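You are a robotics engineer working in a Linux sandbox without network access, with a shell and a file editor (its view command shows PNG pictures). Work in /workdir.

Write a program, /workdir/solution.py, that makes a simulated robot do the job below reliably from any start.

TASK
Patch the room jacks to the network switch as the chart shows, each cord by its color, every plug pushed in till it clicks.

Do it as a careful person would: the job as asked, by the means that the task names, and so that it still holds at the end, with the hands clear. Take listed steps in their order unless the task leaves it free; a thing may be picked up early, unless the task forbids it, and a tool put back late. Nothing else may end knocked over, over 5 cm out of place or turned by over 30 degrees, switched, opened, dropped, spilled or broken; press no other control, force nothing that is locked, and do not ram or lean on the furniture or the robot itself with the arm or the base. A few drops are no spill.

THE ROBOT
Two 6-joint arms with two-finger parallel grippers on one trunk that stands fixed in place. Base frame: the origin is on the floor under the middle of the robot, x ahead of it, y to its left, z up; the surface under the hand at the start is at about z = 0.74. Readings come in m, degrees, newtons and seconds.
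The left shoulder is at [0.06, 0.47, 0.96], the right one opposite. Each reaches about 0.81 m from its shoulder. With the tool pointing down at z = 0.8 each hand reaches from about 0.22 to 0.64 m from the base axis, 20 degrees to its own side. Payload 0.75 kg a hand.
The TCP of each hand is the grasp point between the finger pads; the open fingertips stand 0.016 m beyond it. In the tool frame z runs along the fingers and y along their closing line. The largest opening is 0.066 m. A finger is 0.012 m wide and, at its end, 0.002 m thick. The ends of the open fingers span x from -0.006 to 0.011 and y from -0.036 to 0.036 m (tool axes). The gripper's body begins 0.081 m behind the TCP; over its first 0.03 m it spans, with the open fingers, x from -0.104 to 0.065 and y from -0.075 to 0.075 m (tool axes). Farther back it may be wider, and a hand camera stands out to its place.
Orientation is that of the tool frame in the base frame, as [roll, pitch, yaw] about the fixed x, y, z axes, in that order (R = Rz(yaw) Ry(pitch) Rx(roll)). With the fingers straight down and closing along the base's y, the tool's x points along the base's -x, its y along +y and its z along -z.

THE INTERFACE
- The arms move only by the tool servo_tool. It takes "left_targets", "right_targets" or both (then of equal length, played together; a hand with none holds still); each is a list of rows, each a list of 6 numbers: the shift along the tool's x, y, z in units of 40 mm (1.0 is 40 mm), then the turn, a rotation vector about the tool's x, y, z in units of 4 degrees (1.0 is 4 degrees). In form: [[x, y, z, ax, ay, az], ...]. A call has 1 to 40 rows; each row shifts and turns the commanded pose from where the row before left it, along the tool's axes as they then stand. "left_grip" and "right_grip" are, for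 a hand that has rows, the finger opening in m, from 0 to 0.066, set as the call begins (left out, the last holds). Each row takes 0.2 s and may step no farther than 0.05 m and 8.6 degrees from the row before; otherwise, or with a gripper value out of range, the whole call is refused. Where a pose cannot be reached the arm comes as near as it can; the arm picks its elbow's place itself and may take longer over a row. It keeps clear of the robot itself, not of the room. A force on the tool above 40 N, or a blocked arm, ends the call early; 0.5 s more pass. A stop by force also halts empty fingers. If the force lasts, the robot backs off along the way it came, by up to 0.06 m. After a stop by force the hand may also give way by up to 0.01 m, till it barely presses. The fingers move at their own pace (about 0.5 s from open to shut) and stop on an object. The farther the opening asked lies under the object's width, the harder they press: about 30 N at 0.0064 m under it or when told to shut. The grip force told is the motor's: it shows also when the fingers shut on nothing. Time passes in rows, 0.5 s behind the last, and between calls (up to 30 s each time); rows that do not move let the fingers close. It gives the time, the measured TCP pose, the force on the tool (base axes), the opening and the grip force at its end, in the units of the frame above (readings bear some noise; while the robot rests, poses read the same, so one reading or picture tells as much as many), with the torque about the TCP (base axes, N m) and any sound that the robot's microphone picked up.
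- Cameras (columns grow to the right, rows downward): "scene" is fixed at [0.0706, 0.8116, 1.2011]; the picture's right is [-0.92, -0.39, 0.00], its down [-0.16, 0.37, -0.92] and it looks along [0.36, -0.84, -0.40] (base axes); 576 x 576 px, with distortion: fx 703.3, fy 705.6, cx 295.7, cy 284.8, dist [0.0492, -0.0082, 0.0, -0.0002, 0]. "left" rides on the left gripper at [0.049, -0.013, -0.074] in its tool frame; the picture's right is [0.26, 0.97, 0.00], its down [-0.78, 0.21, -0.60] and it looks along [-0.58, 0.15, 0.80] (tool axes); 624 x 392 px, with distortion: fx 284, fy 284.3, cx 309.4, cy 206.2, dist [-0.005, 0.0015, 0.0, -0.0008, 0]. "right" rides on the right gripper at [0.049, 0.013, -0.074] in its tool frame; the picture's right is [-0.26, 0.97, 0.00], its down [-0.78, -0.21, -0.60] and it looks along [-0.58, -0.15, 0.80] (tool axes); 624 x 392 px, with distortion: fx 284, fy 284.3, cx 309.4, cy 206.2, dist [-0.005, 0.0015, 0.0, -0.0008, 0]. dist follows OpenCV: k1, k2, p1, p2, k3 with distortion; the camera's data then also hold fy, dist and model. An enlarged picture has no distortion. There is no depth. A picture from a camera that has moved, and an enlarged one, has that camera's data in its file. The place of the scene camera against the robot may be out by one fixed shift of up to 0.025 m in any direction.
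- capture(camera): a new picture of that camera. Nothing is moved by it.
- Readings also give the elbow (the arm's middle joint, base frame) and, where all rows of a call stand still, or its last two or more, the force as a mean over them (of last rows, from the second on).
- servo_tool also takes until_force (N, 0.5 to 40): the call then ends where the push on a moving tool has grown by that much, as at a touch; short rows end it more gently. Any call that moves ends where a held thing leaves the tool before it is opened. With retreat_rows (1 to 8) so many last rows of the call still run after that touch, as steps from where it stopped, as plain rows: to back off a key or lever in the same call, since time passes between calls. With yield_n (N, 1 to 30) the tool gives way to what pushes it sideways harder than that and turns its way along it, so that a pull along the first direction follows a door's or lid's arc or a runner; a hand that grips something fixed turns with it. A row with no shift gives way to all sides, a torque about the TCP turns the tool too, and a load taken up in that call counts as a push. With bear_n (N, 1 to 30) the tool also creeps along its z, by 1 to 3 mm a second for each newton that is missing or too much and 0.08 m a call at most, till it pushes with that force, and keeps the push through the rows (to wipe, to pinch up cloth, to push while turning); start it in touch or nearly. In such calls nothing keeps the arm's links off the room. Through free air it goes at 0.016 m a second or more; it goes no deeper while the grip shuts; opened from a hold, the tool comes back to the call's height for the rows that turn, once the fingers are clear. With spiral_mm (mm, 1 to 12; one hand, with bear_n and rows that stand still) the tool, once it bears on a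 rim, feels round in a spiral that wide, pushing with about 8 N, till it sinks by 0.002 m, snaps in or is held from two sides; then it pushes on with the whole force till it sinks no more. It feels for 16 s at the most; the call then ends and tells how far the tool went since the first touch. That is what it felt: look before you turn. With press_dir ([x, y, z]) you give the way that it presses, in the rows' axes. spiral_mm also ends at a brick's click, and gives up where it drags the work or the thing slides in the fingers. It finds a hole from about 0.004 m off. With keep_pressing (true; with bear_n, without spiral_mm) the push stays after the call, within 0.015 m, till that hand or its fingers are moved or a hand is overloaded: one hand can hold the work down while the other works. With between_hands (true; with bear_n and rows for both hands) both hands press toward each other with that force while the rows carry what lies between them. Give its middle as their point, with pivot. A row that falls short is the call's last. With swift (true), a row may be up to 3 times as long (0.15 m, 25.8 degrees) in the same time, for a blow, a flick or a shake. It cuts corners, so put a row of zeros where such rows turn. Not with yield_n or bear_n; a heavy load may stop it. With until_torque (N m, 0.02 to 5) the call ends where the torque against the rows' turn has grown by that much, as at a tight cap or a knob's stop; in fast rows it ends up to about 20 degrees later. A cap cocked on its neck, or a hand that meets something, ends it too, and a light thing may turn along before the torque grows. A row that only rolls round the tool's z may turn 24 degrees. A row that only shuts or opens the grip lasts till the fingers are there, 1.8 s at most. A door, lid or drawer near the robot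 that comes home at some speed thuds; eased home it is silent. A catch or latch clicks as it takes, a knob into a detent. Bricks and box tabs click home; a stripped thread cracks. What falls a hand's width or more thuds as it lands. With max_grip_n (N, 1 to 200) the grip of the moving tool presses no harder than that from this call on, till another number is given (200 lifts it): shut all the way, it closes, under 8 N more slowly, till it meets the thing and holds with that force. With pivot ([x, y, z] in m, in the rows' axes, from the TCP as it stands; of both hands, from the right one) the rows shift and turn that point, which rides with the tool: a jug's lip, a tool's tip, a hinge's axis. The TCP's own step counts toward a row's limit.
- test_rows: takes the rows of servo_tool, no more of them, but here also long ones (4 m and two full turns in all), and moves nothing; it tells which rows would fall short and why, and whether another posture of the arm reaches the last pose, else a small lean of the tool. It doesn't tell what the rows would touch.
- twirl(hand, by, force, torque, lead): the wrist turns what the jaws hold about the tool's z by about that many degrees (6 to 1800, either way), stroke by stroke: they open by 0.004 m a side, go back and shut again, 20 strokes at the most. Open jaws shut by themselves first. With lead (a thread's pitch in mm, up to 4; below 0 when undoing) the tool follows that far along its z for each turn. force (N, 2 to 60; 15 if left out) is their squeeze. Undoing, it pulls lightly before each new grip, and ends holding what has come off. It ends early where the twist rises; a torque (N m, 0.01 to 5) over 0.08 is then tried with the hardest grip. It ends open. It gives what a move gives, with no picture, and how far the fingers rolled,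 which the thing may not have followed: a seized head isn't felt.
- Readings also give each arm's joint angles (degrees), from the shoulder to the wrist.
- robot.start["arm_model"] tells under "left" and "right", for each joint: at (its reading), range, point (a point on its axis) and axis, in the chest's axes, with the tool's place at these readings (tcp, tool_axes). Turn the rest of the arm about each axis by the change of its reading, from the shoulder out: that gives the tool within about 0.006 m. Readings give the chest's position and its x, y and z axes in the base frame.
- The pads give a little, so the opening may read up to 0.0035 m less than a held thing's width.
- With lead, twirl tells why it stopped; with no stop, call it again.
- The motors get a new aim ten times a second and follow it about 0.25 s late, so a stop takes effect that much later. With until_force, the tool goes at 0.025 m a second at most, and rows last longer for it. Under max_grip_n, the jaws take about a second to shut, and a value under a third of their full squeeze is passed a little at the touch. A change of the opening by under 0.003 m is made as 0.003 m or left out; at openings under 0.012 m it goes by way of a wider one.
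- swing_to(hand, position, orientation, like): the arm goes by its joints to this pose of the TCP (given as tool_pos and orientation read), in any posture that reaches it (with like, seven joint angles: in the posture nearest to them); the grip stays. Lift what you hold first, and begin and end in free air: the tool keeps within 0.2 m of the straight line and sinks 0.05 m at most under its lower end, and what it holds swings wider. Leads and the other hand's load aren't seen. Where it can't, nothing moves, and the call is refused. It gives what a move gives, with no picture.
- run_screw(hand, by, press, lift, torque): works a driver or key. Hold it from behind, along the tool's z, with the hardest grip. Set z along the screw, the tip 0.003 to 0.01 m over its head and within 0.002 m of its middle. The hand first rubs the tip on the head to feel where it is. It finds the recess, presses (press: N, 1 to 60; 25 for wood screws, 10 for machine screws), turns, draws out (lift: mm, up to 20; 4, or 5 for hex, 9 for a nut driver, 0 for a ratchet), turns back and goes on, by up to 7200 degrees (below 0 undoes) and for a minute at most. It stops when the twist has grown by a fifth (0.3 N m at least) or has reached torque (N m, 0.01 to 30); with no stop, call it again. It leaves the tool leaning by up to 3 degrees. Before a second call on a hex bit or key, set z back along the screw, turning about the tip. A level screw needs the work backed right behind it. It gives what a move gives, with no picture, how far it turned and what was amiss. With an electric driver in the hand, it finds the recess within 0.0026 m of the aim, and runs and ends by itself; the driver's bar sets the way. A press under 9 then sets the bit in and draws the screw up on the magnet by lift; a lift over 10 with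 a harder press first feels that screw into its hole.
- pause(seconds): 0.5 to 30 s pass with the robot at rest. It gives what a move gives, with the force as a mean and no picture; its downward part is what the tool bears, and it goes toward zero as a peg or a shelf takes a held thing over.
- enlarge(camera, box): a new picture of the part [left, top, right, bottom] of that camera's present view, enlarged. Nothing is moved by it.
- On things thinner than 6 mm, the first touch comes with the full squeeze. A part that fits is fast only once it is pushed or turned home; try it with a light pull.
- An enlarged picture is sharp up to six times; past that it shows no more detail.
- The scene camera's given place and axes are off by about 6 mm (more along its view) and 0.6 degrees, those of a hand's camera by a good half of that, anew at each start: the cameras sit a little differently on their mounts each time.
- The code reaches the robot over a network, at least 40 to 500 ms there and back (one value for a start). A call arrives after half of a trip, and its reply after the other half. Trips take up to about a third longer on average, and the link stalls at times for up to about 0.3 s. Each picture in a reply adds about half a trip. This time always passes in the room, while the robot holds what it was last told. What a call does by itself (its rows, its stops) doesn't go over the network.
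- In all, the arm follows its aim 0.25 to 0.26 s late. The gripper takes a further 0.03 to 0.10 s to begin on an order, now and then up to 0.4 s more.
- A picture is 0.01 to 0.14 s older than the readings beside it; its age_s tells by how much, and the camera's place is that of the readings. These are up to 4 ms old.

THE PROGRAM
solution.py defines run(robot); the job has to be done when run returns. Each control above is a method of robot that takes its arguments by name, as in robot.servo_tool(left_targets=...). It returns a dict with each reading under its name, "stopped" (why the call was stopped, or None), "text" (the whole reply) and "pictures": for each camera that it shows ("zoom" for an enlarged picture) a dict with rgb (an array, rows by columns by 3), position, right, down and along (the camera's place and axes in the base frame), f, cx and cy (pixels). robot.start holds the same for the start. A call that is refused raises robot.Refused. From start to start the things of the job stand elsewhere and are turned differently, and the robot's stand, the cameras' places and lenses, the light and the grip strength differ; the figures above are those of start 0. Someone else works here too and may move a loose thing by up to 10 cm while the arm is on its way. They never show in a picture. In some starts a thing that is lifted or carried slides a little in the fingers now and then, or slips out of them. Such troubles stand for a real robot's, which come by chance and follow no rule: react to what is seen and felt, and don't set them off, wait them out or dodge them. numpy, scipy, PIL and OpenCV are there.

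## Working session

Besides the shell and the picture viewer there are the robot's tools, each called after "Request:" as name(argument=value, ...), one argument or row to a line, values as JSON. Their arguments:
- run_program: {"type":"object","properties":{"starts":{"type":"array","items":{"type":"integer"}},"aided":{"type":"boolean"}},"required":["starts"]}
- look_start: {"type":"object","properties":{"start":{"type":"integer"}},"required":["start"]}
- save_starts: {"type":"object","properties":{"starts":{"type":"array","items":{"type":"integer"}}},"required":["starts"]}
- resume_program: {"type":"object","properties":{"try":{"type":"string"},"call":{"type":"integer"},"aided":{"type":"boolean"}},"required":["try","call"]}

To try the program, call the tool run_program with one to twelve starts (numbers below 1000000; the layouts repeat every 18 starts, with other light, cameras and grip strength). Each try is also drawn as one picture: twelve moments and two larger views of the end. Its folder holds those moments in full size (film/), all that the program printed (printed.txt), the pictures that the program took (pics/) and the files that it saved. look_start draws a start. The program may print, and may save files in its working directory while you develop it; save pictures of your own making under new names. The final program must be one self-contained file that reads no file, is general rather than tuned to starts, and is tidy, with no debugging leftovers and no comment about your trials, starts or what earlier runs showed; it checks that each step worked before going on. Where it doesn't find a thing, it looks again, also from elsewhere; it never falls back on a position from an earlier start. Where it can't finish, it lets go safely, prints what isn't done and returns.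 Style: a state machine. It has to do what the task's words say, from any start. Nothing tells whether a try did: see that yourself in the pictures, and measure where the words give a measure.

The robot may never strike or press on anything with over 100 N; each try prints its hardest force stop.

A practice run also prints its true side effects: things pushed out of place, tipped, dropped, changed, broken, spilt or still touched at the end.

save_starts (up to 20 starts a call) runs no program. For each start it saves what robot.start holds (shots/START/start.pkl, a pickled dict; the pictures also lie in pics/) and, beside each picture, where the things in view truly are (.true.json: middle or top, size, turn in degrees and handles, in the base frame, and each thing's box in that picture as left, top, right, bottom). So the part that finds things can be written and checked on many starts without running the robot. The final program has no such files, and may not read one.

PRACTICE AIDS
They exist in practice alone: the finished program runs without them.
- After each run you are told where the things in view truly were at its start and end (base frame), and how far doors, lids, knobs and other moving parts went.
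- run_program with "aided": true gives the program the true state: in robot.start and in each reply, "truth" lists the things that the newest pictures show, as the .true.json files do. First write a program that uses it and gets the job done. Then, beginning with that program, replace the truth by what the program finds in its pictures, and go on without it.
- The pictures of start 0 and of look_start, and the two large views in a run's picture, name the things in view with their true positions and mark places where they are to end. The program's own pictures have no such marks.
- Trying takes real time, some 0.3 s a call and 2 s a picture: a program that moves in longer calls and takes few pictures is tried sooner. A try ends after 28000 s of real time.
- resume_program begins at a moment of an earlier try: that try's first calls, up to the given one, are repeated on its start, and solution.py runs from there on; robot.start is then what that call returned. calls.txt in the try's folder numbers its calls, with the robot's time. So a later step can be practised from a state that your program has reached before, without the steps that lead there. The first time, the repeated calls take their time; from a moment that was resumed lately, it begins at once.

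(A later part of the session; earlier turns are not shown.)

View /workdir/runs/002_start1/pics/000_right.png

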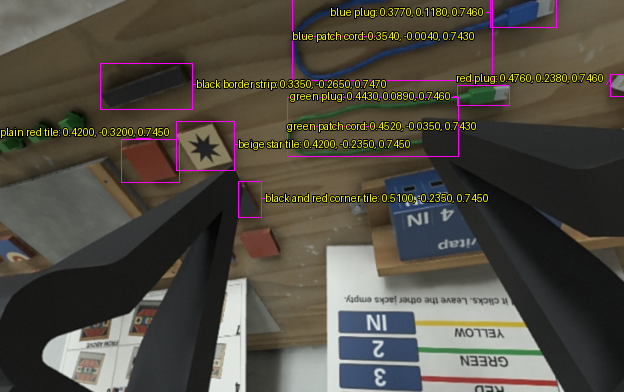

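```bash
cd /workdir; cat > solution.py <<'EOF'
import numpy as np, pickle, os, sys, time
from scipy.spatial.transform import Rotation as Rot
LOG=[]
def pose(r,h):
    return np.array(r[h+'_tool_pos']), Rot.from_euler('xyz',r[h+'_orientation'],degrees=True).as_matrix()
def rows_to(p0,R0,p1,R1,step=0.03,ang=6):
    rv=Rot.from_matrix(R0.T@R1).as_rotvec()
    n=max(1,int(np.ceil(max(np.linalg.norm(p1-p0)/step,np.degrees(np.linalg.norm(rv))/ang))))
    rows=[];R=R0
    for i in range(n):
        rows.append(list(R.T@(p1-p0)/n/0.04)+list(np.degrees(rv)/n/4))
        R=R@Rot.from_rotvec(rv/n).as_matrix()
    return [[float(x) for x in r] for r in rows]
def down(yaw,pitch=0):
    return Rot.from_euler('z',yaw,degrees=True).as_matrix()@Rot.from_euler('y',-pitch,degrees=True).as_matrix()@np.diag([-1.,1,-1])
def run(robot):
    print(os.getcwd(), os.listdir('.'), os.path.exists('/workdir/shots'), dir(robot))
    cmd={h:pose(robot.start,h) for h in ('left','right')}
    def go(h,p,R,**k):
        t=time.time()
        r=robot.servo_tool(**{h+'_targets':rows_to(*cmd[h],np.array(p),R)},**k)
        cmd[h]=(np.array(p),R)
        print('GO',h,p,'took',time.time()-t,list(r.get('pictures',{}).keys())); print(r['text']); LOG.append(r)
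        return r
    def zoom(h,box):
        t=time.time()
        r=robot.enlarge(camera=h,box=box); LOG.append(r)
        print('zoom',time.time()-t,r['text'],{a:(b if a!='rgb' else b.shape) for a,b in r['pictures']['zoom'].items()})
    def cap(h):
        t=time.time()
        r=robot.capture(camera=h); LOG.append(r); print('cap',time.time()-t,r['text'])
    go('left',[0.33,0.40,1.0],down(0))
    go('right',[0.33,0.03,0.90],down(0))
    cap('right')
    go('right',[0.42,0.0,0.81],down(0))
    cap('right')
    zoom('right',[209,120,409,260])
    go('right',[0.42,0.15,0.81],down(0))
    cap('right')
    zoom('right',[209,120,409,260])
    go('right',[0.30,0.04,0.80],down(110))
    cap('right')
    zoom('right',[209,80,409,220])
    go('right',[0.30,0.04,0.80],down(110),right_grip=0.014)
    cap('right')
    go('right',[0.30,0.04,0.80],down(110),right_grip=0.0)
    cap('right')
    zoom('scene',[250,280,400,430])
    pickle.dump(LOG,open('log.pkl','wb'))
EOF
```

```text
(no output)
```

Request:
run_program(
  starts=[0],
  aided=true,
)

```text
start 0: the program ran to its end; ended at 16 s after 17 calls; force stops 0; side effects: none; picture: runs/003_start0/film.png
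truly, at the start (base frame, m): blue patch cord middle [0.338, -0.068, 0.743]; blue plug middle [0.263, 0.029, 0.746], turned 21.0 degrees; blue plug middle [0.306, 0.053, 0.746], turned 24.0 degrees; red patch cord middle [0.307, 0.31, 0.744]; red plug middle [0.361, 0.202, 0.746], turned -141.0 degrees; red plug middle [0.399, 0.222, 0.746], turned -143.0 degrees; green patch cord middle [0.352, -0.078, 0.746]; green plug middle [0.389, 0.04, 0.747], turned -29.0 degrees; green plug middle [0.431, 0.019, 0.747], turned -29.0 degrees; yellow patch cord middle [0.256, 0.265, 0.743]; yellow plug middle [0.247, 0.138, 0.746], turned -176.0 degrees; yellow plug middle [0.293, 0.148, 0.746], turned -170.0 degrees; beige star tile middle [0.37, -0.285, 0.745], turned -89.0 degrees; black and red corner tile middle [0.46, -0.285, 0.745], turned -88.0 degrees; black border strip middle [0.285, -0.315, 0.747], turned -90.0 degrees; plain red tile middle [0.55, -0.285, 0.745], turned -2.0 degrees
truly, at the end (base frame, m): blue patch cord middle [0.338, -0.068, 0.743]; blue plug middle [0.263, 0.029, 0.746], turned 21.0 degrees; blue plug middle [0.306, 0.053, 0.746], turned 24.0 degrees; red patch cord middle [0.307, 0.31, 0.744]; red plug middle [0.361, 0.202, 0.746], turned -141.0 degrees; red plug middle [0.399, 0.222, 0.746], turned -143.0 degrees; green patch cord middle [0.352, -0.078, 0.746]; green plug middle [0.389, 0.04, 0.747], turned -29.0 degrees; green plug middle [0.431, 0.019, 0.747], turned -29.0 degrees; yellow patch cord middle [0.256, 0.265, 0.743]; yellow plug middle [0.247, 0.138, 0.746], turned -176.0 degrees; yellow plug middle [0.293, 0.148, 0.746], turned -170.0 degrees; beige star tile middle [0.37, -0.285, 0.745], turned -89.0 degrees; black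 border strip middle [0.285, -0.315, 0.747], turned -90.0 degrees; black and red corner tile middle [0.46, -0.285, 0.745], turned -88.0 degrees; chrome sleeve middle [0.31, 0.53, 0.763], turned -90.0 degrees
0947570801 2.77 times; it has an f, cx and cy of its own {'position': array([ 0.3042, -0.1504,  0.8649]), 'right': array([-0.9961, -0.0875,  0.009 ]), 'down': array([-0.0659,  0.8101,  0.5826]), 'along': array([-0.0584,  0.5797, -0.8127]), 'f': 787.5, 'cx': 312.6, 'cy': 350.2, 'age_s': 0.028, 'rgb': (388, 624, 3)}
GO right [0.3, 0.04, 0.8] took 0.6617364883422852 []
t: 13.6
left_tool_pos: [0.3309, 0.3993, 0.9969]
left_orientation: [-179.9, -0.8, 179.9]
left_contact_force: [7.5, -1.8, 0.0]
left_mean force: [7.77, -2.66, 0.45]
left_torque: [0.08, 0.18, 0.02]
left_grip_width: 0.0659
left_grasp_force: 0.2
left_joint angles: [14.4, -13.0, 0.0, 116.3, 0.3, 77.5, 14.2]
left_elbow: [0.0509, 0.472, 1.2659]
right_tool_pos: [0.2993, -0.1001, 0.7908]
right_orientation: [179.3, -0.8, -70.2]
right_contact_force: [6.3, 10.3, -4.4]
right_mean force: [6.91, 10.24, -5.52]
right_torque: [-0.3, 0.12, 0.01]
right_grip_width: 0.0141
right_grasp_force: 0.1
right_joint angles: [57.2, 32.7, 0.0, 96.6, -0.3, 51.8, -52.5]
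right_elbow: [0.1748, -0.292, 1.1801]
right joints allow a turn about the tool's z of: [220.0, -120.0]
chest position: [0.0002, -0.0002, 0.96]
chest axes: [[1.0, 0.0, 0.0], [0.0, 1.0, 0.0], [0.0, 0.0, 1.0]]
cap 0.593515157699585 taken
GO right [0.3, 0.04, 0.8] took 0.5689041614532471 []
t: 14.9
left_tool_pos: [0.3309, 0.3993, 0.9969]
left_orientation: [-179.9, -0.8, 179.9]
left_contact_force: [6.5, -1.7, 0.8]
left_mean force: [7.47, -2.42, 0.27]
left_torque: [0.06, 0.12, 0.04]
left_grip_width: 0.0659
left_grasp_force: 0.1
left_joint angles: [14.4, -13.0, 0.0, 116.3, 0.3, 77.5, 14.2]
left_elbow: [0.0509, 0.472, 1.2659]
right_tool_pos: [0.2992, -0.1001, 0.7909]
right_orientation: [179.3, -0.8, -70.2]
right_contact_force: [6.7, 9.1, -4.5]
right_mean force: [6.35, 10.08, -5.11]
right_torque: [-0.22, 0.05, 0.04]
right_grip_width: 0.0
right_grasp_force: 22.1
right_joint angles: [57.2, 32.6, 0.0, 96.7, -0.3, 51.8, -52.5]
right_elbow: [0.175, -0.2919, 1.181]
right joints allow a turn about the tool's z of: [220.0, -120.0]
chest position: [0.0002, -0.0002, 0.96]
chest axes: [[1.0, 0.0, 0.0], [0.0, 1.0, 0.0], [0.0, 0.0, 1.0]]
cap 0.5506482124328613 taken
zoom 0.6032686233520508 3.84 times; it has an f, cx and cy of its own {'position': array([0.0706, 0.8116, 1.2011]), 'right': array([-0.9201, -0.3916,  0.    ]), 'down': array([-0.1577,  0.3704, -0.9154]), 'along': array([ 0.3585, -0.8423, -0.4026]), 'f': 2702.4, 'cx': 175.5, 'cy': 19.7, 'age_s': 0.105, 'rgb': (576, 576, 3)}
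```

```bash
cd /workdir; ls runs/003_start0 runs/003_start0/pics; head -c 1500 runs/003_start0/printed.txt; grep -E "^GO|right_tool_pos|right_orient|^zoom|stop|short|reach" runs/003_start0/printed.txt | cut -c1-200; cat runs/003_start0/calls.txt | cut -c1-200
```

```text
runs/003_start0:
calls.txt
film
film.png
log.pkl
pics
printed.txt
solution.py

runs/003_start0/pics:
000_left.json
000_left.png
000_right.json
000_right.png
000_scene.json
000_scene.png
003_right.json
003_right.png
006_right.json
006_right.png
007_zoom.json
007_zoom.png
009_right.json
009_right.png
010_zoom.json
010_zoom.png
013_right.json
013_right.png
014_zoom.json
014_zoom.png
016_right.json
016_right.png
018_right.json
018_right.png
019_zoom.json
019_zoom.png
/workdir/runs/003_start0 ['.link', 'solution.py', 'printed.txt', 'pics'] True ['Refused', '__class__', '__delattr__', '__dict__', '__dir__', '__doc__', '__eq__', '__firstlineno__', '__format__', '__ge__', '__getattr__', '__getattribute__', '__getstate__', '__gt__', '__hash__', '__init__', '__init_subclass__', '__le__', '__lt__', '__module__', '__ne__', '__new__', '__reduce__', '__reduce_ex__', '__repr__', '__setattr__', '__sizeof__', '__static_attributes__', '__str__', '__subclasshook__', '__weakref__', '_answer', '_n', 'start']
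GO left [0.33, 0.4, 1.0] took 0.9313578605651855 []
t: 1.6
left_tool_pos: [0.3322, 0.398, 0.9979]
left_orientation: [179.9, -1.0, 179.9]
left_contact_force: [12.7, -4.2, 3.2]
left_torque: [0.19, 0.31, -0.01]
left_grip_width: 0.0659
left_grasp_force: 0.1
left_joint angles: [14.7, -12.6, 0.0, 115.7, 0.2, 77.9, 14.5]
left_elbow: [0.0532, 0.4719, 1.2659]
right_tool_pos: [0.3438, -0.0824, 0.9974]
right_orientation: [-179.2, -0.5, -180.0]
right_contact_force: [-3.5, -6.4, -3.4]
right_torque: [0.15, 0.0, 0.0]
right_grip_width: 0.0659
right_grasp_force: 0.1
right_joint angles: [53.8, 25.8, 0.0, 65.6, -0.1, 89.6, 53.7]
right_elbow: [0.1689, -0.3211, 1.2041]
left joints allow a turn about the tool's z of: [190.0, -160.0]
chest position: [0.0002, -0.0002, 0.96]
chest axes: [[1.0, 0.0, 0.0], [0.0, 1.0, 0.0], [0.0, 0.0, 1.0]]
GO right [0.33, 0.03, 0.9] took 0.9333982467651367 []
t: 3.3
left_tool_pos: [0.3317, 0.3989, 0.997]
left_orientation: [-180.0, -0.9, 179.8]
GO left [0.33, 0.4, 1.0] took 0.9313578605651855 []
right_tool_pos: [0.3438, -0.0824, 0.9974]
right_orientation: [-179.2, -0.5, -180.0]
GO right [0.33, 0.03, 0.9] took 0.9333982467651367 []
right_tool_pos: [0.3303, 0.0296, 0.9036]
right_orientation: [179.8, 0.3, 180.0]
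GO right [0.42, 0.0, 0.81] took 0.9566867351531982 []
right_tool_pos: [0.4185, 0.0, 0.8134]
right_orientation: [-179.8, 0.0, 179.8]
zoom 0.5159327983856201 2.77 times; it has an f, cx and cy of its own {'position': array([0.3706, 0.0113, 0.8869]), 'right': array([ 0.2581,  0.9661, -0.0033]), 'down': array([ 0.7751, -0.2051,  0.597
GO right [0.42, 0.15, 0.81] took 0.5676040649414062 []
right_tool_pos: [0.4235, 0.0138, 0.8169]
right_orientation: [179.4, 0.6, 179.9]
right hand out of reach, approached as far as the arm can: row 1 (row 1: joint 2 at its end (1 is at the shoulder); short by 0.017 m and 0.0 degrees)
zoom 0.5266599655151367 2.77 times; it has an f, cx and cy of its own {'position': array([0.3741, 0.0241, 0.888 ]), 'right': array([0.2575, 0.9663, 0.007 ]), 'down': array([ 0.7715, -0.2098,  0.6007])
GO right [0.3, 0.04, 0.8] took 2.416835308074951 []
right_tool_pos: [0.2996, -0.0999, 0.7906]
right_orientation: [179.3, -0.8, -70.3]
zoom 0.5063900947570801 2.77 times; it has an f, cx and cy of its own {'position': array([ 0.3042, -0.1504,  0.8649]), 'right': array([-0.9961, -0.0875,  0.009 ]), 'down': array([-0.0659,  0.8101,  0.
GO right [0.3, 0.04, 0.8] took 0.6617364883422852 []
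right_tool_pos: [0.2993, -0.1001, 0.7908]
right_orientation: [179.3, -0.8, -70.2]
GO right [0.3, 0.04, 0.8] took 0.5689041614532471 []
right_tool_pos: [0.2992, -0.1001, 0.7909]
right_orientation: [179.3, -0.8, -70.2]
zoom 0.6032686233520508 3.84 times; it has an f, cx and cy of its own {'position': array([0.0706, 0.8116, 1.2011]), 'right': array([-0.9201, -0.3916,  0.    ]), 'down': array([-0.1577,  0.3704, -0.915
1 1.6 s servo_tool
2 3.3 s servo_tool
3 3.5 s capture
4 5.3 s servo_tool
5 5.5 s capture
6 5.8 s enlarge
7 6.8 s servo_tool
8 6.9 s capture
9 7.2 s enlarge
10 11.8 s servo_tool
11 11.9 s capture
12 12.2 s enlarge
13 13.6 s servo_tool
14 13.8 s capture
15 14.9 s servo_tool
16 15.1 s capture
17 15.3 s enlarge
```

View /workdir/runs/003_start0/film.png

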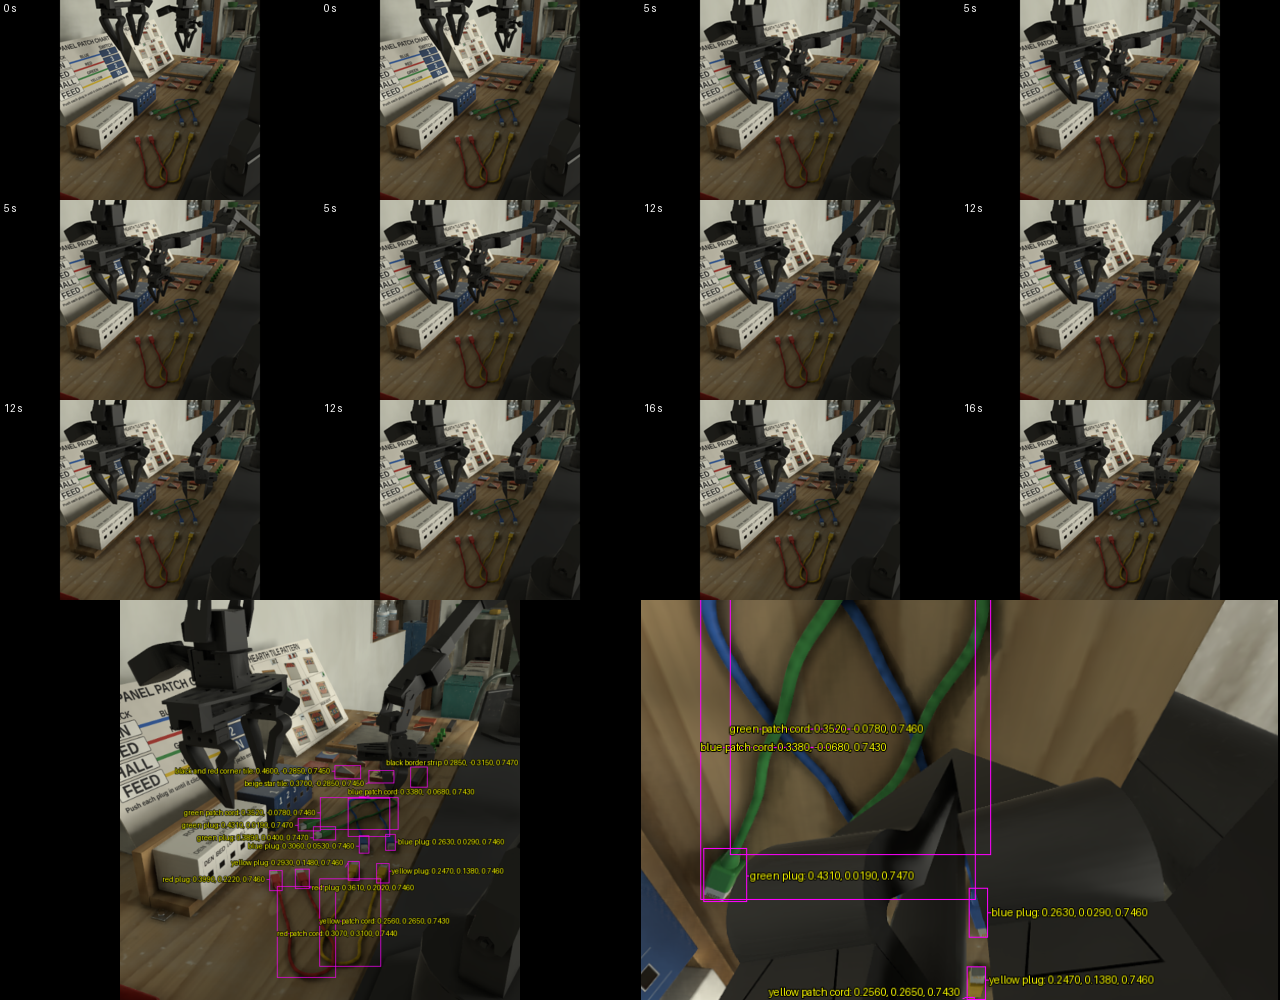

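```bash
cd /workdir; cat > tmp/m.py <<'EOF'
import sys,cv2,numpy as np
def montage(files,out,cols=2,rot=True,scale=1):
    ims=[]
    for f in files:
        im=cv2.imread(f) if isinstance(f,str) else f
        if rot and im.shape[0]!=im.shape[1]: im=im[::-1,::-1].copy()
        if scale!=1: im=cv2.resize(im,None,fx=scale,fy=scale,interpolation=cv2.INTER_AREA if scale<1 else cv2.INTER_CUBIC)
        if isinstance(f,str): cv2.putText(im,f.split('/')[-1][:-4],(3,14),0,0.5,(0,255,255),1)
        ims.append(im)
    H=max(i.shape[0] for i in ims);W=max(i.shape[1] for i in ims)
    rows=(len(ims)+cols-1)//cols
    M=np.zeros((rows*H,cols*W,3),np.uint8)
    for k,i in enumerate(ims): M[k//cols*H:k//cols*H+i.shape[0],k%cols*W:k%cols*W+i.shape[1]]=i
    cv2.imwrite(out,M)
if __name__=='__main__':
    montage(sys.argv[3:],'tmp/m.png',int(sys.argv[1]),scale=float(sys.argv[2]))
EOF
P=runs/003_start0/pics; python3 tmp/m.py 2 1 $P/003_right.png $P/006_right.png $P/007_zoom.png $P/009_right.png $P/016_right.png $P/019_zoom.png
```

```text
(no output)
```

View /workdir/tmp/m.png

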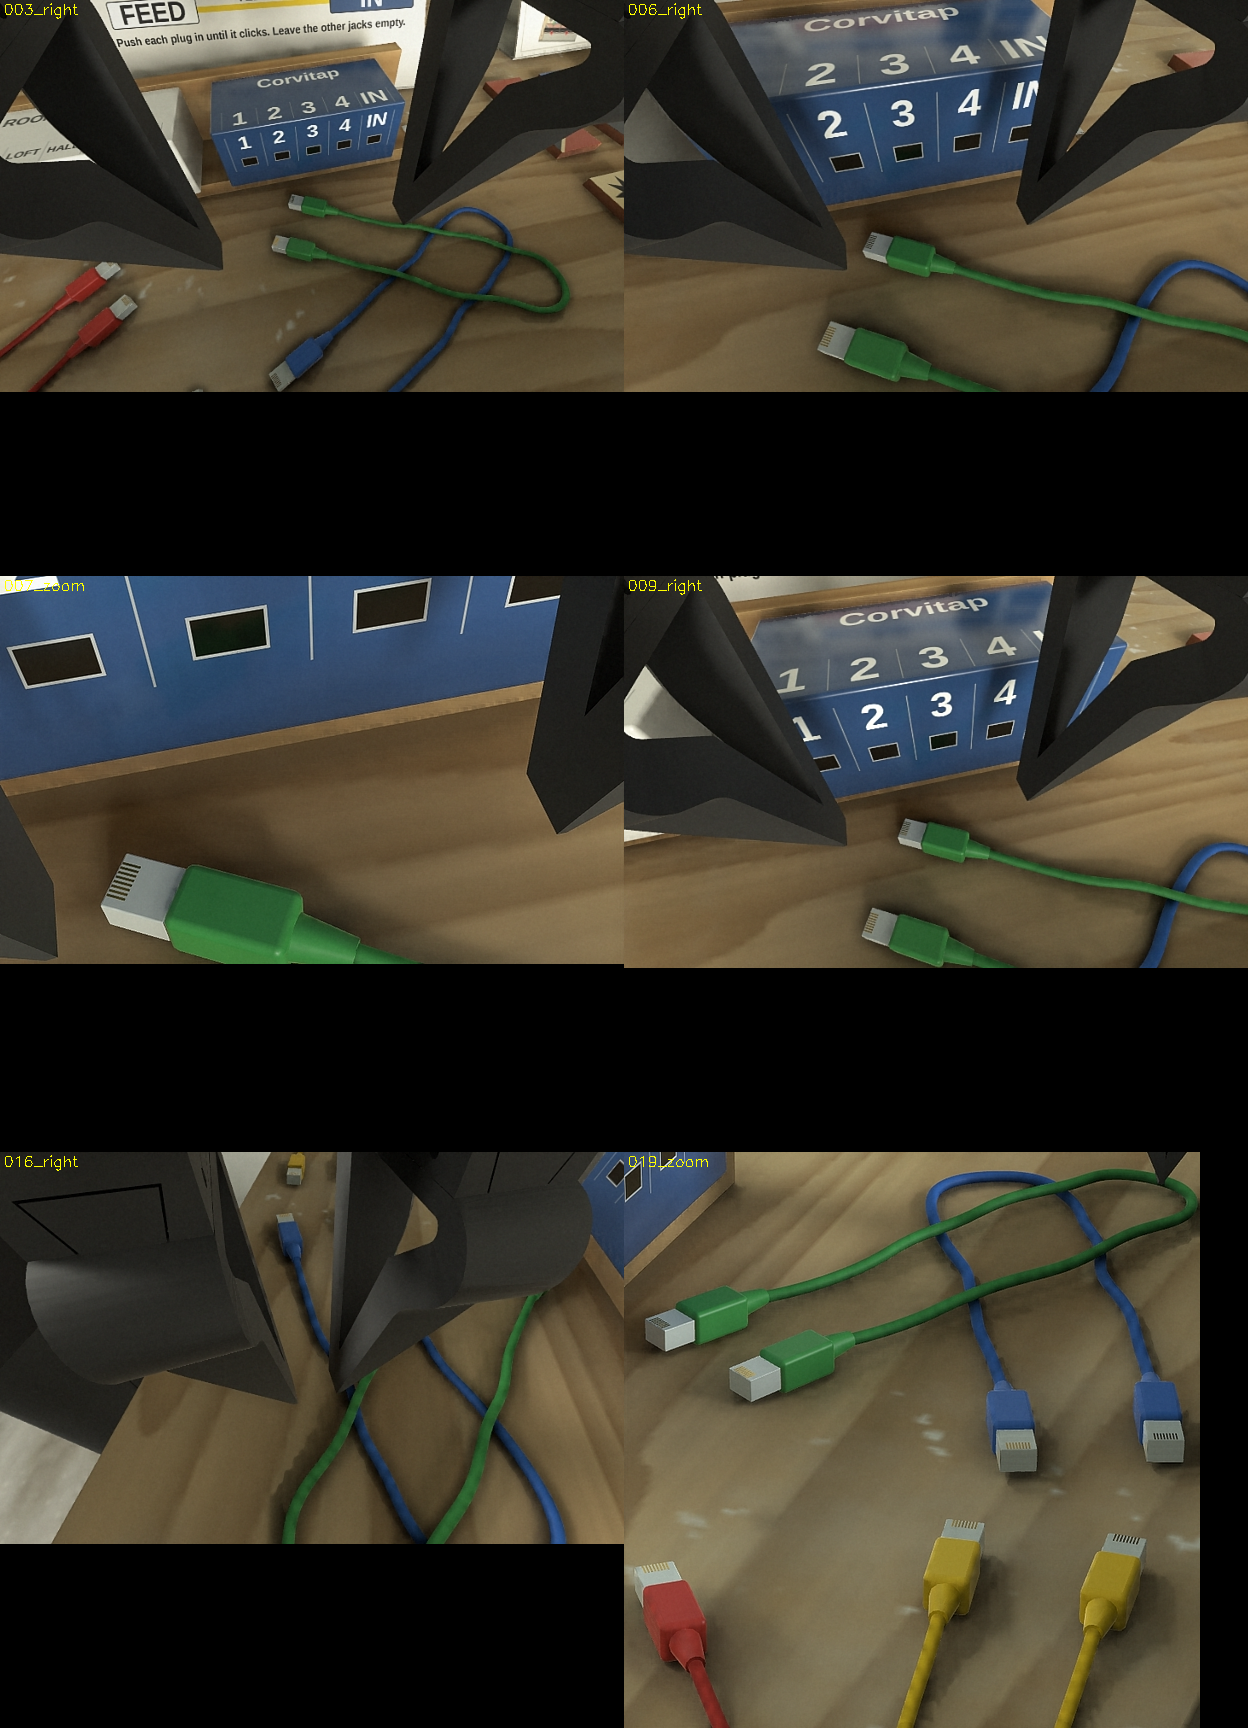

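```bash
cd /workdir; mkdir -p dev; cat > dev/kin.py <<'EOF'
import numpy as np, pickle
from scipy.spatial.transform import Rotation as Rot
def rot(axis,deg):
    return Rot.from_rotvec(np.asarray(axis,float)*np.radians(deg)).as_matrix()
class Kin:
    def __init__(s,start,h):
        m=start['arm_model'][h]; idx=[0,1,3,4,5,6]
        s.at=np.array(m['at'])[idx]; s.rng=np.array(m['range'])[idx]
        s.pt=np.array(m['point'])[idx]+start['chest position']; s.ax=np.array(m['axis'])[idx]
        s.ax/=np.linalg.norm(s.ax,axis=1)[:,None]
        s.tcp=np.array(m['tcp'])+start['chest position']; s.R=np.array(m['tool_axes']).T
    def fk(s,q):
        R=np.eye(3);t=np.zeros(3);axs=[];pts=[]
        for a,p,d in zip(s.ax,s.pt,q-s.at):
            axs.append(R@a);pts.append(R@p+t)
            Q=rot(a,d); t=t+R@(p-Q@p); R=R@Q
        return R@s.tcp+t,R@s.R,np.array(axs),np.array(pts)
if __name__=='__main__':
    np.set_printoptions(precision=4,suppress=True)
    st=pickle.load(open('shots/0/start.pkl','rb'))
    for h in ('left','right'):
        k=Kin(st,h); p,R,ax,pt=k.fk(np.zeros(6)); print(h,p,R,ax,pt,sep='\n')
    L=pickle.load(open('runs/003_start0/log.pkl','rb'))
    for r in L:
        if 'right_tool_pos' in r:
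            q=np.array(r['right_joint angles'])[[0,1,3,4,5,6]]
            p,R,_,_=k.fk(q); Rm=Rot.from_euler('xyz',r['right_orientation'],degrees=True).as_matrix()
            print(q,p-r['right_tool_pos'],np.degrees(Rot.from_matrix(R@Rm.T).as_rotvec()))
    print(L[2].keys(), L[0].keys())
    print(L[2].get('truth'))
EOF
python3 dev/kin.py | cut -c1-600
```

```text
left
[0.1196 0.4698 1.7598]
[[ 1.      0.0007 -0.0009]
 [-0.0007  1.     -0.    ]
 [ 0.0009  0.      1.    ]]
[[ 0.      0.     -1.    ]
 [-0.      1.      0.    ]
 [-0.      1.     -0.    ]
 [ 0.0001 -0.     -1.    ]
 [-0.0001  1.     -0.    ]
 [ 0.0001  0.     -1.    ]]
[[0.0602 0.4698 0.912 ]
 [0.0602 0.4698 0.96  ]
 [0.1197 0.4698 1.26  ]
 [0.1197 0.4698 1.46  ]
 [0.1197 0.4698 1.56  ]
 [0.1197 0.4698 1.6648]]
right
[ 0.1197 -0.4701  1.7598]
[[ 1.     -0.0009 -0.0006]
 [ 0.0009  1.      0.0001]
 [ 0.0006 -0.0001  1.    ]]
[[ 0.      0.      1.    ]
 [ 0.      1.      0.    ]
 [ 0.      1.      0.    ]
 [ 0.0001 -0.      1.    ]
 [-0.      1.     -0.0001]
 [ 0.0002  0.0001  1.    ]]
[[ 0.0602 -0.4702  0.9119]
 [ 0.0602 -0.4702  0.96  ]
 [ 0.1198 -0.4702  1.26  ]
 [ 0.1198 -0.4703  1.4599]
 [ 0.1197 -0.4702  1.5599]
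 [ 0.1198 -0.4702  1.6648]]
[53.8 25.8 65.6 -0.1 89.6 53.7] [ 0.0006 -0.0002 -0.0003] [-0.071  -0.027   0.0503]
[61.6 49.5 41.6 -0.1 88.6 61.6] [ 0.0003 -0.0005  0.0004] [ 0.01    0.0312 -0.0469]
[52.7 62.5 33.8 -0.1 84.  52.8] [-0.     -0.0005 -0.0004] [-0.1041  0.0649  0.062 ]
[53.1 70.4 17.3 -0.1 91.5 53.1] [ 0.0003 -0.0003 -0.0001] [-0.0252  0.0026  0.0447]
[ 57.2  32.7  96.5  -0.3  51.8 -52.4] [0.0002 0.0002 0.0003] [ 0.0599 -0.0206  0.0423]
[ 57.2  32.7  96.6  -0.3  51.8 -52.5] [ 0.0001 -0.0002 -0.0003] [-0.0235  0.0355  0.0422]
[ 57.2  32.6  96.7  -0.3  51.8 -52.5] [ 0.     -0.0005 -0.    ] [-0.0235  0.0355  0.0422]
dict_keys(['stopped', 'text', 'taken', 'truth', 'pictures']) dict_keys(['stopped', 'text', 't', 'left_tool_pos', 'left_orientation', 'left_contact_force', 'left_torque', 'left_grip_width', 'left_grasp_force', 'left_joint angles', 'left_elbow', 'right_tool_pos', 'right_orientation', 'right_contact_force', 'right_torque', 'right_grip_width', 'right_grasp_force', 'right_joint angles', 'right_elbow', "left joints allow a turn about the tool's z of", 'chest position', 'chest axes', 'truth', 'pictures'])
[{'name': 'blue patch cord', 'centre': [0.338, -0.068, 0.743], 'corners': [[0.316, 0.033, 0.746], [0.271, 0.008, 0.746], [0.358, -0.147, 0.742], [0.395, -0.128, 0.742]], 'top_z': 0.746}, {'name': 'blue plug', 'centre': [0.263, 0.029, 0.746], 'size': [0.014, 0.013, 0.049], 'yaw': 21.0, 'tilt': 90, 'foot_top_z': [0.74, 0.753]}, {'name': 'blue plug', 'centre': [0.306, 0.053, 0.746], 'size': [0.014, 0.013, 0.049], 'yaw': 24.0, 'tilt': 90, 'foot_top_z': [0.74, 0.753]}, {'name': 'red patch cord', 'centre': [0.307, 0.31, 0.744], 'corners': [[0.281, 0.386, 0.743], [0.246, 0.366, 0.746], [0.347, 0.219,
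```

```bash
cd /workdir; cat > dev/reach.py <<'EOF'
import numpy as np
from scipy.spatial.transform import Rotation as Rot
def Rz(a): a=np.radians(a);c,s=np.cos(a),np.sin(a);return np.array([[c,-s,0],[s,c,0],[0,0,1]])
def Ry(a): a=np.radians(a);c,s=np.cos(a),np.sin(a);return np.array([[c,0,s],[0,1,0],[-s,0,c]])
def down(yaw,pitch=0): return Rz(yaw)@Ry(-pitch)@np.diag([-1.,1,-1])
def ik(h,p,R):
    sg=-1 if h=='left' else 1
    S=np.array([0.06,-sg*0.47,0.96]); w=p-0.2*R[:,2]-S
    az=np.degrees(np.arctan2(w[1],w[0])); r=np.hypot(w[0],w[1]); z=w[2]
    a=np.hypot(0.0596,0.3); off=np.degrees(np.arctan2(0.0596,0.3)); b=0.3; d=np.hypot(r,z)
    c=(d*d-a*a-b*b)/(2*a*b)
    if abs(c)>1: return None
    el=np.degrees(np.arccos(c)); q3=el+off
    q2=np.degrees(np.arctan2(r,z)-np.arctan2(b*np.sin(np.radians(el)),a+b*c))-off
    M=(Rz(az)@Ry(q2+q3)).T@R
    q5=np.degrees(np.arccos(np.clip(M[2,2],-1,1))); q4=np.degrees(np.arctan2(M[1,2],M[0,2])); q6=np.degrees(np.arctan2(M[2,1],-M[2,0]))
    return np.array([sg*az,q2,q3,sg*q4,q5,sg*q6])
if __name__=='__main__':
    print(ik('right',np.array([0.2993,-0.1001,0.7908]),Rot.from_euler('xyz',[179.3,-0.8,-70.2],degrees=True).as_matrix()))
    print(ik('left',np.array([0.3665, 0.3031, 1.08]),down(0)))
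    for name,yaw,z,xs in (('insert',0,0.775,[0.42,0.46,0.5,0.54]),('pick fwd',0,0.748,[0.25,0.3,0.35,0.4,0.45]),('pick +y',90,0.748,[0.22,0.3,0.4,0.5]),('pick -y',-90,0.748,[0.22,0.3,0.4,0.5])):
        print(name,'(left arm: least y reachable with q2<=68)')
        for pitch in (-30,-15,0,15,30,40,50):
            out=[]
            for x in xs:
                ys=[y for y in np.arange(0.45,-0.35,-0.005) if (q:=ik('left',np.array([x,y,z]),down(yaw,pitch))) is not None and q[1]<=68 and q[2]>14]
                if ys:
                    q=ik('left',np.array([x,ys[-1],z]),down(yaw,pitch)); out.append(f'x{x}: {ys[-1]:.3f} q3={q[2]:.0f} q4={q[3]:.0f} q5={q[4]:.0f} q6={q[5]:.0f}')
                else: out.append(f'x{x}: -')
            print('  pitch',pitch,' | '.join(out))
EOF
python3 dev/reach.py
```

```text
[ 57.1954084   32.61065738  96.64141281  -0.26776335  51.79020653
 -52.43216756]
[28.56984202 -1.9140509  88.44042425 -0.         93.47362665 28.56984202]
insert (left arm: least y reachable with q2<=68)
  pitch -30 x0.42: 0.100 q3=37 q4=19 q5=99 q6=38 | x0.46: 0.155 q3=37 q4=16 q5=102 q6=32 | x0.5: 0.230 q3=37 q4=12 q5=104 q6=24 | x0.54: 0.350 q3=35 q4=6 q5=106 q6=12
  pitch -15 x0.42: 0.040 q3=33 q4=11 q5=91 q6=45 | x0.46: 0.085 q3=34 q4=10 q5=91 q6=40 | x0.5: 0.135 q3=33 q4=8 q5=92 q6=34 | x0.54: 0.200 q3=31 q4=7 q5=94 q6=27
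  pitch 0 x0.42: -0.005 q3=32 q4=-0 q5=81 q6=53 | x0.46: 0.030 q3=33 q4=-0 q5=80 q6=48 | x0.5: 0.070 q3=33 q4=-0 q5=80 q6=42 | x0.54: 0.115 q3=31 q4=-0 q5=82 q6=36
  pitch 15 x0.42: -0.040 q3=32 q4=-13 q5=73 q6=62 | x0.46: -0.010 q3=35 q4=-13 q5=70 q6=57 | x0.5: 0.020 q3=34 q4=-12 q5=70 q6=52 | x0.54: 0.055 q3=32 q4=-11 q5=70 q6=47
  pitch 30 x0.42: -0.060 q3=37 q4=-30 q5=65 q6=74 | x0.46: -0.040 q3=36 q4=-29 q5=63 q6=70 | x0.5: -0.015 q3=35 q4=-28 q5=61 q6=65 | x0.54: 0.020 q3=38 q4=-27 q5=58 q6=61
  pitch 40 x0.42: -0.065 q3=42 q4=-43 q5=61 q6=85 | x0.46: -0.050 q3=40 q4=-42 q5=59 q6=80 | x0.5: -0.025 q3=41 q4=-41 q5=56 q6=77 | x0.54: -0.000 q3=39 q4=-40 q5=53 q6=72
  pitch 50 x0.42: -0.065 q3=47 q4=-56 q5=59 q6=96 | x0.46: -0.050 q3=46 q4=-56 q5=56 q6=93 | x0.5: -0.030 q3=45 q4=-56 q5=53 q6=90 | x0.54: -0.005 q3=45 q4=-56 q5=50 q6=87
pick fwd (left arm: least y reachable with q2<=68)
  pitch -30 x0.25: -0.035 q3=42 q4=26 q5=87 q6=55 | x0.3: -0.005 q3=41 q4=24 q5=90 q6=50 | x0.35: 0.035 q3=41 q4=22 q5=92 q6=45 | x0.4: 0.085 q3=41 q4=19 q5=95 q6=39 | x0.45: 0.155 q3=42 q4=16 q5=96 q6=31
  pitch -15 x0.25: -0.065 q3=40 q4=14 q5=80 q6=63 | x0.3: -0.040 q3=39 q4=13 q5=82 q6=57 | x0.35: -0.010 q3=38 q4=12 q5=84 q6=52 | x0.4: 0.030 q3=38 q4=11 q5=85 q6=46 | x0.45: 0.080 q3=38 q4=10 q5=86 q6=40
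  pitch 0 x0.25: -0.090 q3=36 q4=-0 q5=76 q6=71 | x0.3: -0.070 q3=37 q4=-0 q5=76 q6=66 | x0.35: -0.045 q3=37 q4=-0 q5=76 q6=61 | x0.4: -0.015 q3=35 q4=-0 q5=77 q6=55 | x0.45: 0.025 q3=36 q4=-0 q5=76 q6=49
  pitch 15 x0.25: -0.100 q3=40 q4=-15 q5=71 q6=81 | x0.3: -0.085 q3=40 q4=-15 q5=69 q6=76 | x0.35: -0.070 q3=37 q4=-15 q5=70 q6=71 | x0.4: -0.045 q3=37 q4=-14 q5=68 q6=65 | x0.45: -0.010 q3=40 q4=-13 q5=66 q6=59
  pitch 30 x0.25: -0.105 q3=43 q4=-32 q5=69 q6=93 | x0.3: -0.095 q3=43 q4=-32 q5=66 q6=88 | x0.35: -0.080 q3=43 q4=-32 q5=64 q6=84 | x0.4: -0.060 q3=43 q4=-31 q5=61 q6=79 | x0.45: -0.035 q3=42 q4=-31 q5=58 q6=74
  pitch 40 x0.25: -0.100 q3=47 q4=-44 q5=68 q6=102 | x0.3: -0.095 q3=46 q4=-44 q5=65 q6=97 | x0.35: -0.080 q3=47 q4=-45 q5=61 q6=94 | x0.4: -0.065 q3=46 q4=-44 q5=59 q6=90 | x0.45: -0.040 q3=47 q4=-45 q5=55 q6=86
  pitch 50 x0.25: -0.090 q3=52 q4=-55 q5=69 q6=111 | x0.3: -0.085 q3=52 q4=-56 q5=65 q6=108 | x0.35: -0.075 q3=52 q4=-58 q5=62 q6=105 | x0.4: -0.060 q3=52 q4=-59 q5=58 q6=103 | x0.45: -0.040 q3=52 q4=-60 q5=54 q6=100
pick +y (left arm: least y reachable with q2<=68)
  pitch -30 x0.22: -0.190 q3=42 q4=12 q5=42 q6=157 | x0.3: -0.160 q3=43 q4=17 q5=44 q6=146 | x0.4: -0.105 q3=41 q4=23 q5=48 q6=132 | x0.5: -0.015 q3=41 q4=28 q5=54 q6=118
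  pitch -15 x0.22: -0.150 q3=37 q4=5 q5=61 q6=163 | x0.3: -0.120 q3=38 q4=7 q5=61 q6=153 | x0.4: -0.060 q3=40 q4=10 q5=62 q6=141 | x0.5: 0.025 q3=37 q4=12 q5=65 q6=128
  pitch 0 x0.22: -0.100 q3=36 q4=-0 q5=77 q6=164 | x0.3: -0.070 q3=37 q4=-0 q5=76 q6=156 | x0.4: -0.015 q3=35 q4=-0 q5=77 q6=145 | x0.5: 0.075 q3=36 q4=-0 q5=76 q6=132
  pitch 15 x0.22: -0.045 q3=38 q4=-4 q5=89 q6=165 | x0.3: -0.015 q3=39 q4=-6 q5=88 q6=157 | x0.4: 0.040 q3=38 q4=-9 q5=87 q6=146 | x0.5: 0.130 q3=38 q4=-11 q5=85 q6=134
  pitch 30 x0.22: 0.010 q3=42 q4=-8 q5=99 q6=165 | x0.3: 0.040 q3=43 q4=-12 q5=98 q6=157 | x0.4: 0.095 q3=41 q4=-17 q5=96 q6=146 | x0.5: 0.185 q3=41 q4=-22 q5=92 q6=134
  pitch 40 x0.22: 0.045 q3=45 q4=-11 q5=106 q6=165 | x0.3: 0.075 q3=46 q4=-16 q5=104 q6=157 | x0.4: 0.135 q3=46 q4=-23 q5=100 q6=147 | x0.5: 0.230 q3=47 q4=-30 q5=94 q6=135
  pitch 50 x0.22: 0.085 q3=52 q4=-13 q5=109 q6=165 | x0.3: 0.115 q3=52 q4=-20 q5=107 q6=157 | x0.4: 0.175 q3=52 q4=-28 q5=103 q6=147 | x0.5: 0.270 q3=51 q4=-37 q5=97 q6=136
pick -y (left arm: least y reachable with q2<=68)
  pitch -30 x0.22: 0.010 q3=42 q4=-8 q5=99 q6=-15 | x0.3: 0.040 q3=43 q4=-12 q5=98 q6=-23 | x0.4: 0.095 q3=41 q4=-17 q5=96 q6=-34 | x0.5: 0.185 q3=41 q4=-22 q5=92 q6=-46
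  pitch -15 x0.22: -0.045 q3=38 q4=-4 q5=89 q6=-15 | x0.3: -0.015 q3=39 q4=-6 q5=88 q6=-23 | x0.4: 0.040 q3=38 q4=-9 q5=87 q6=-34 | x0.5: 0.130 q3=38 q4=-11 q5=85 q6=-46
  pitch 0 x0.22: -0.100 q3=36 q4=-0 q5=77 q6=-16 | x0.3: -0.070 q3=37 q4=-0 q5=76 q6=-24 | x0.4: -0.015 q3=35 q4=-0 q5=77 q6=-35 | x0.5: 0.075 q3=36 q4=-0 q5=76 q6=-48
  pitch 15 x0.22: -0.150 q3=37 q4=5 q5=61 q6=-17 | x0.3: -0.120 q3=38 q4=7 q5=61 q6=-27 | x0.4: -0.060 q3=40 q4=10 q5=62 q6=-39 | x0.5: 0.025 q3=37 q4=12 q5=65 q6=-52
  pitch 30 x0.22: -0.190 q3=42 q4=12 q5=42 q6=-23 | x0.3: -0.160 q3=43 q4=17 q5=44 q6=-34 | x0.4: -0.105 q3=41 q4=23 q5=48 q6=-48 | x0.5: -0.015 q3=41 q4=28 q5=54 q6=-62
  pitch 40 x0.22: -0.210 q3=47 q4=22 q5=29 q6=-32 | x0.3: -0.180 q3=47 q4=30 q5=33 q6=-45 | x0.4: -0.120 q3=47 q4=38 q5=38 q6=-61 | x0.5: -0.030 q3=46 q4=42 q5=47 q6=-74
  pitch 50 x0.22: -0.225 q3=50 q4=45 q5=18 q6=-54 | x0.3: -0.195 q3=50 q4=53 q5=24 q6=-68 | x0.4: -0.135 q3=50 q4=59 q5=33 q6=-80 | x0.5: -0.035 q3=51 q4=61 q5=43 q6=-91
```

```bash
cd /workdir; cat > dev/base.py <<'EOF'
import numpy as np, pickle, time
from scipy.spatial.transform import Rotation as Rot
from reach import Rz,Ry,down,ik
np.set_printoptions(precision=4,suppress=True,linewidth=160)
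def pose(r,h):
    return np.array(r[h+'_tool_pos']), Rot.from_euler('xyz',r[h+'_orientation'],degrees=True).as_matrix()
def rows_to(p0,R0,p1,R1,step=0.03,ang=6):
    rv=Rot.from_matrix(R0.T@R1).as_rotvec()
    n=max(1,int(np.ceil(max(np.linalg.norm(p1-p0)/step,np.degrees(np.linalg.norm(rv))/ang))))
    rows=[];R=R0
    for i in range(n):
        rows.append(list(R.T@(p1-p0)/n/0.04)+list(np.degrees(rv)/n/4))
        R=R@Rot.from_rotvec(rv/n).as_matrix()
    return [[float(x) for x in r] for r in rows]
class X:
    def __init__(s,robot):
        s.robot=robot; s.last=robot.start; s.LOG=[]; s.truth=robot.start.get('truth')
        s.cmd={h:pose(robot.start,h) for h in ('left','right')}
    def rep(s,h,r,tag=''):
        s.last=r; p,R=pose(r,h); cp,cR=s.cmd[h]
        extra=[l for l in r['text'].split('\n') if not l.startswith(('t:','left_','right_','chest','left joints','right joints'))]
        print(f"{tag} t={r['t']} {h} p={p} d={(p-cp)*1000} dR={np.degrees(Rot.from_matrix(R@cR.T).as_rotvec()).round(1)} F={r.get(h+'_mean force',r[h+'_contact_force'])} w={r[h+'_grip_width']} g={r[h+'_grasp_force']} q={r[h+'_joint angles']} stop={r['stopped']} {extra}")
        s.LOG.append(dict(kind='move',h=h,tag=tag,cmd=s.cmd[h],r=r))
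        if r['stopped'] or any('reach' in e for e in extra): s.cmd[h]=(p,R)
    def go(s,h,p,R=None,step=0.03,ang=6,hold=0,tag='go',**k):
        if R is None: R=s.cmd[h][1]
        p=np.array(p,float)
        rows=rows_to(*s.cmd[h],p,R,step,ang)+[[0.]*6]*hold
        if 'grip' in k: k[h+'_grip']=k.pop('grip')
        r=s.robot.servo_tool(**{h+'_targets':rows},**k)
        s.cmd[h]=(p,R); s.rep(h,r,tag); return r
    def by(s,h,d,**k): return s.go(h,s.cmd[h][0]+np.array(d),**k)
    def cap(s,c,tag=''):
        r=s.robot.capture(camera=c); s.truth=r.get('truth')
        s.LOG.append(dict(kind='pic',h=c,tag=tag,pic=r['pictures'][c],r=s.last,truth=s.truth)); return r['pictures'][c]
    def zoom(s,c,box,tag=''):
        r=s.robot.enlarge(camera=c,box=[int(b) for b in box]); s.truth=r.get('truth')
        s.LOG.append(dict(kind='zoom',h=c,tag=tag,pic=r['pictures']['zoom'],r=s.last,truth=s.truth)); return r['pictures']['zoom']
    def save(s): pickle.dump(s.LOG,open('log.pkl','wb'))
EOF
cat > solution.py <<'EOF'
import sys; sys.path.insert(0,'/workdir/dev')
from base import *
def run(robot):
    x=X(robot)
    try:
        x.go('right',[0.30,-0.25,1.0],down(0))
        for p,yaw,pit in (([0.30,0.2,0.92],0,0),([0.36,0.22,0.85],0,20),([0.40,0.25,0.80],0,30),([0.40,0.18,0.80],0,30),([0.40,0.10,0.81],0,30),([0.40,0.02,0.81],0,30),([0.40,0.3,0.84],-40,20),([0.42,0.2,0.9],0,-20)):
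            x.go('left',p,down(yaw,pit),hold=2); x.cap('left'); x.zoom('left',[160,100,460,288])
        x.go('left',[0.33,0.40,1.0],down(0))
        for p,yaw,pit in (([0.30,0.0,0.92],0,0),([0.36,0.0,0.85],0,20),([0.40,-0.02,0.80],0,30),([0.38,-0.1,0.84],40,20)):
            x.go('right',p,down(yaw,pit),hold=2); x.cap('right'); x.zoom('right',[160,100,460,288])
        c=np.array([0.389,0.040,0.747]); R=down(61,30)
        x.go('right',c+[0,0,0.08],R,hold=2,grip=0.04); x.cap('right')
        x.go('right',c+[0,0,0.04],R,hold=2); x.cap('right'); x.zoom('right',[209,60,409,260])
        x.go('right',c+[0,0,0.02],R,hold=2); x.cap('right'); x.zoom('right',[209,100,409,230])
    finally: x.save()
EOF
```

```text
(no output)
```

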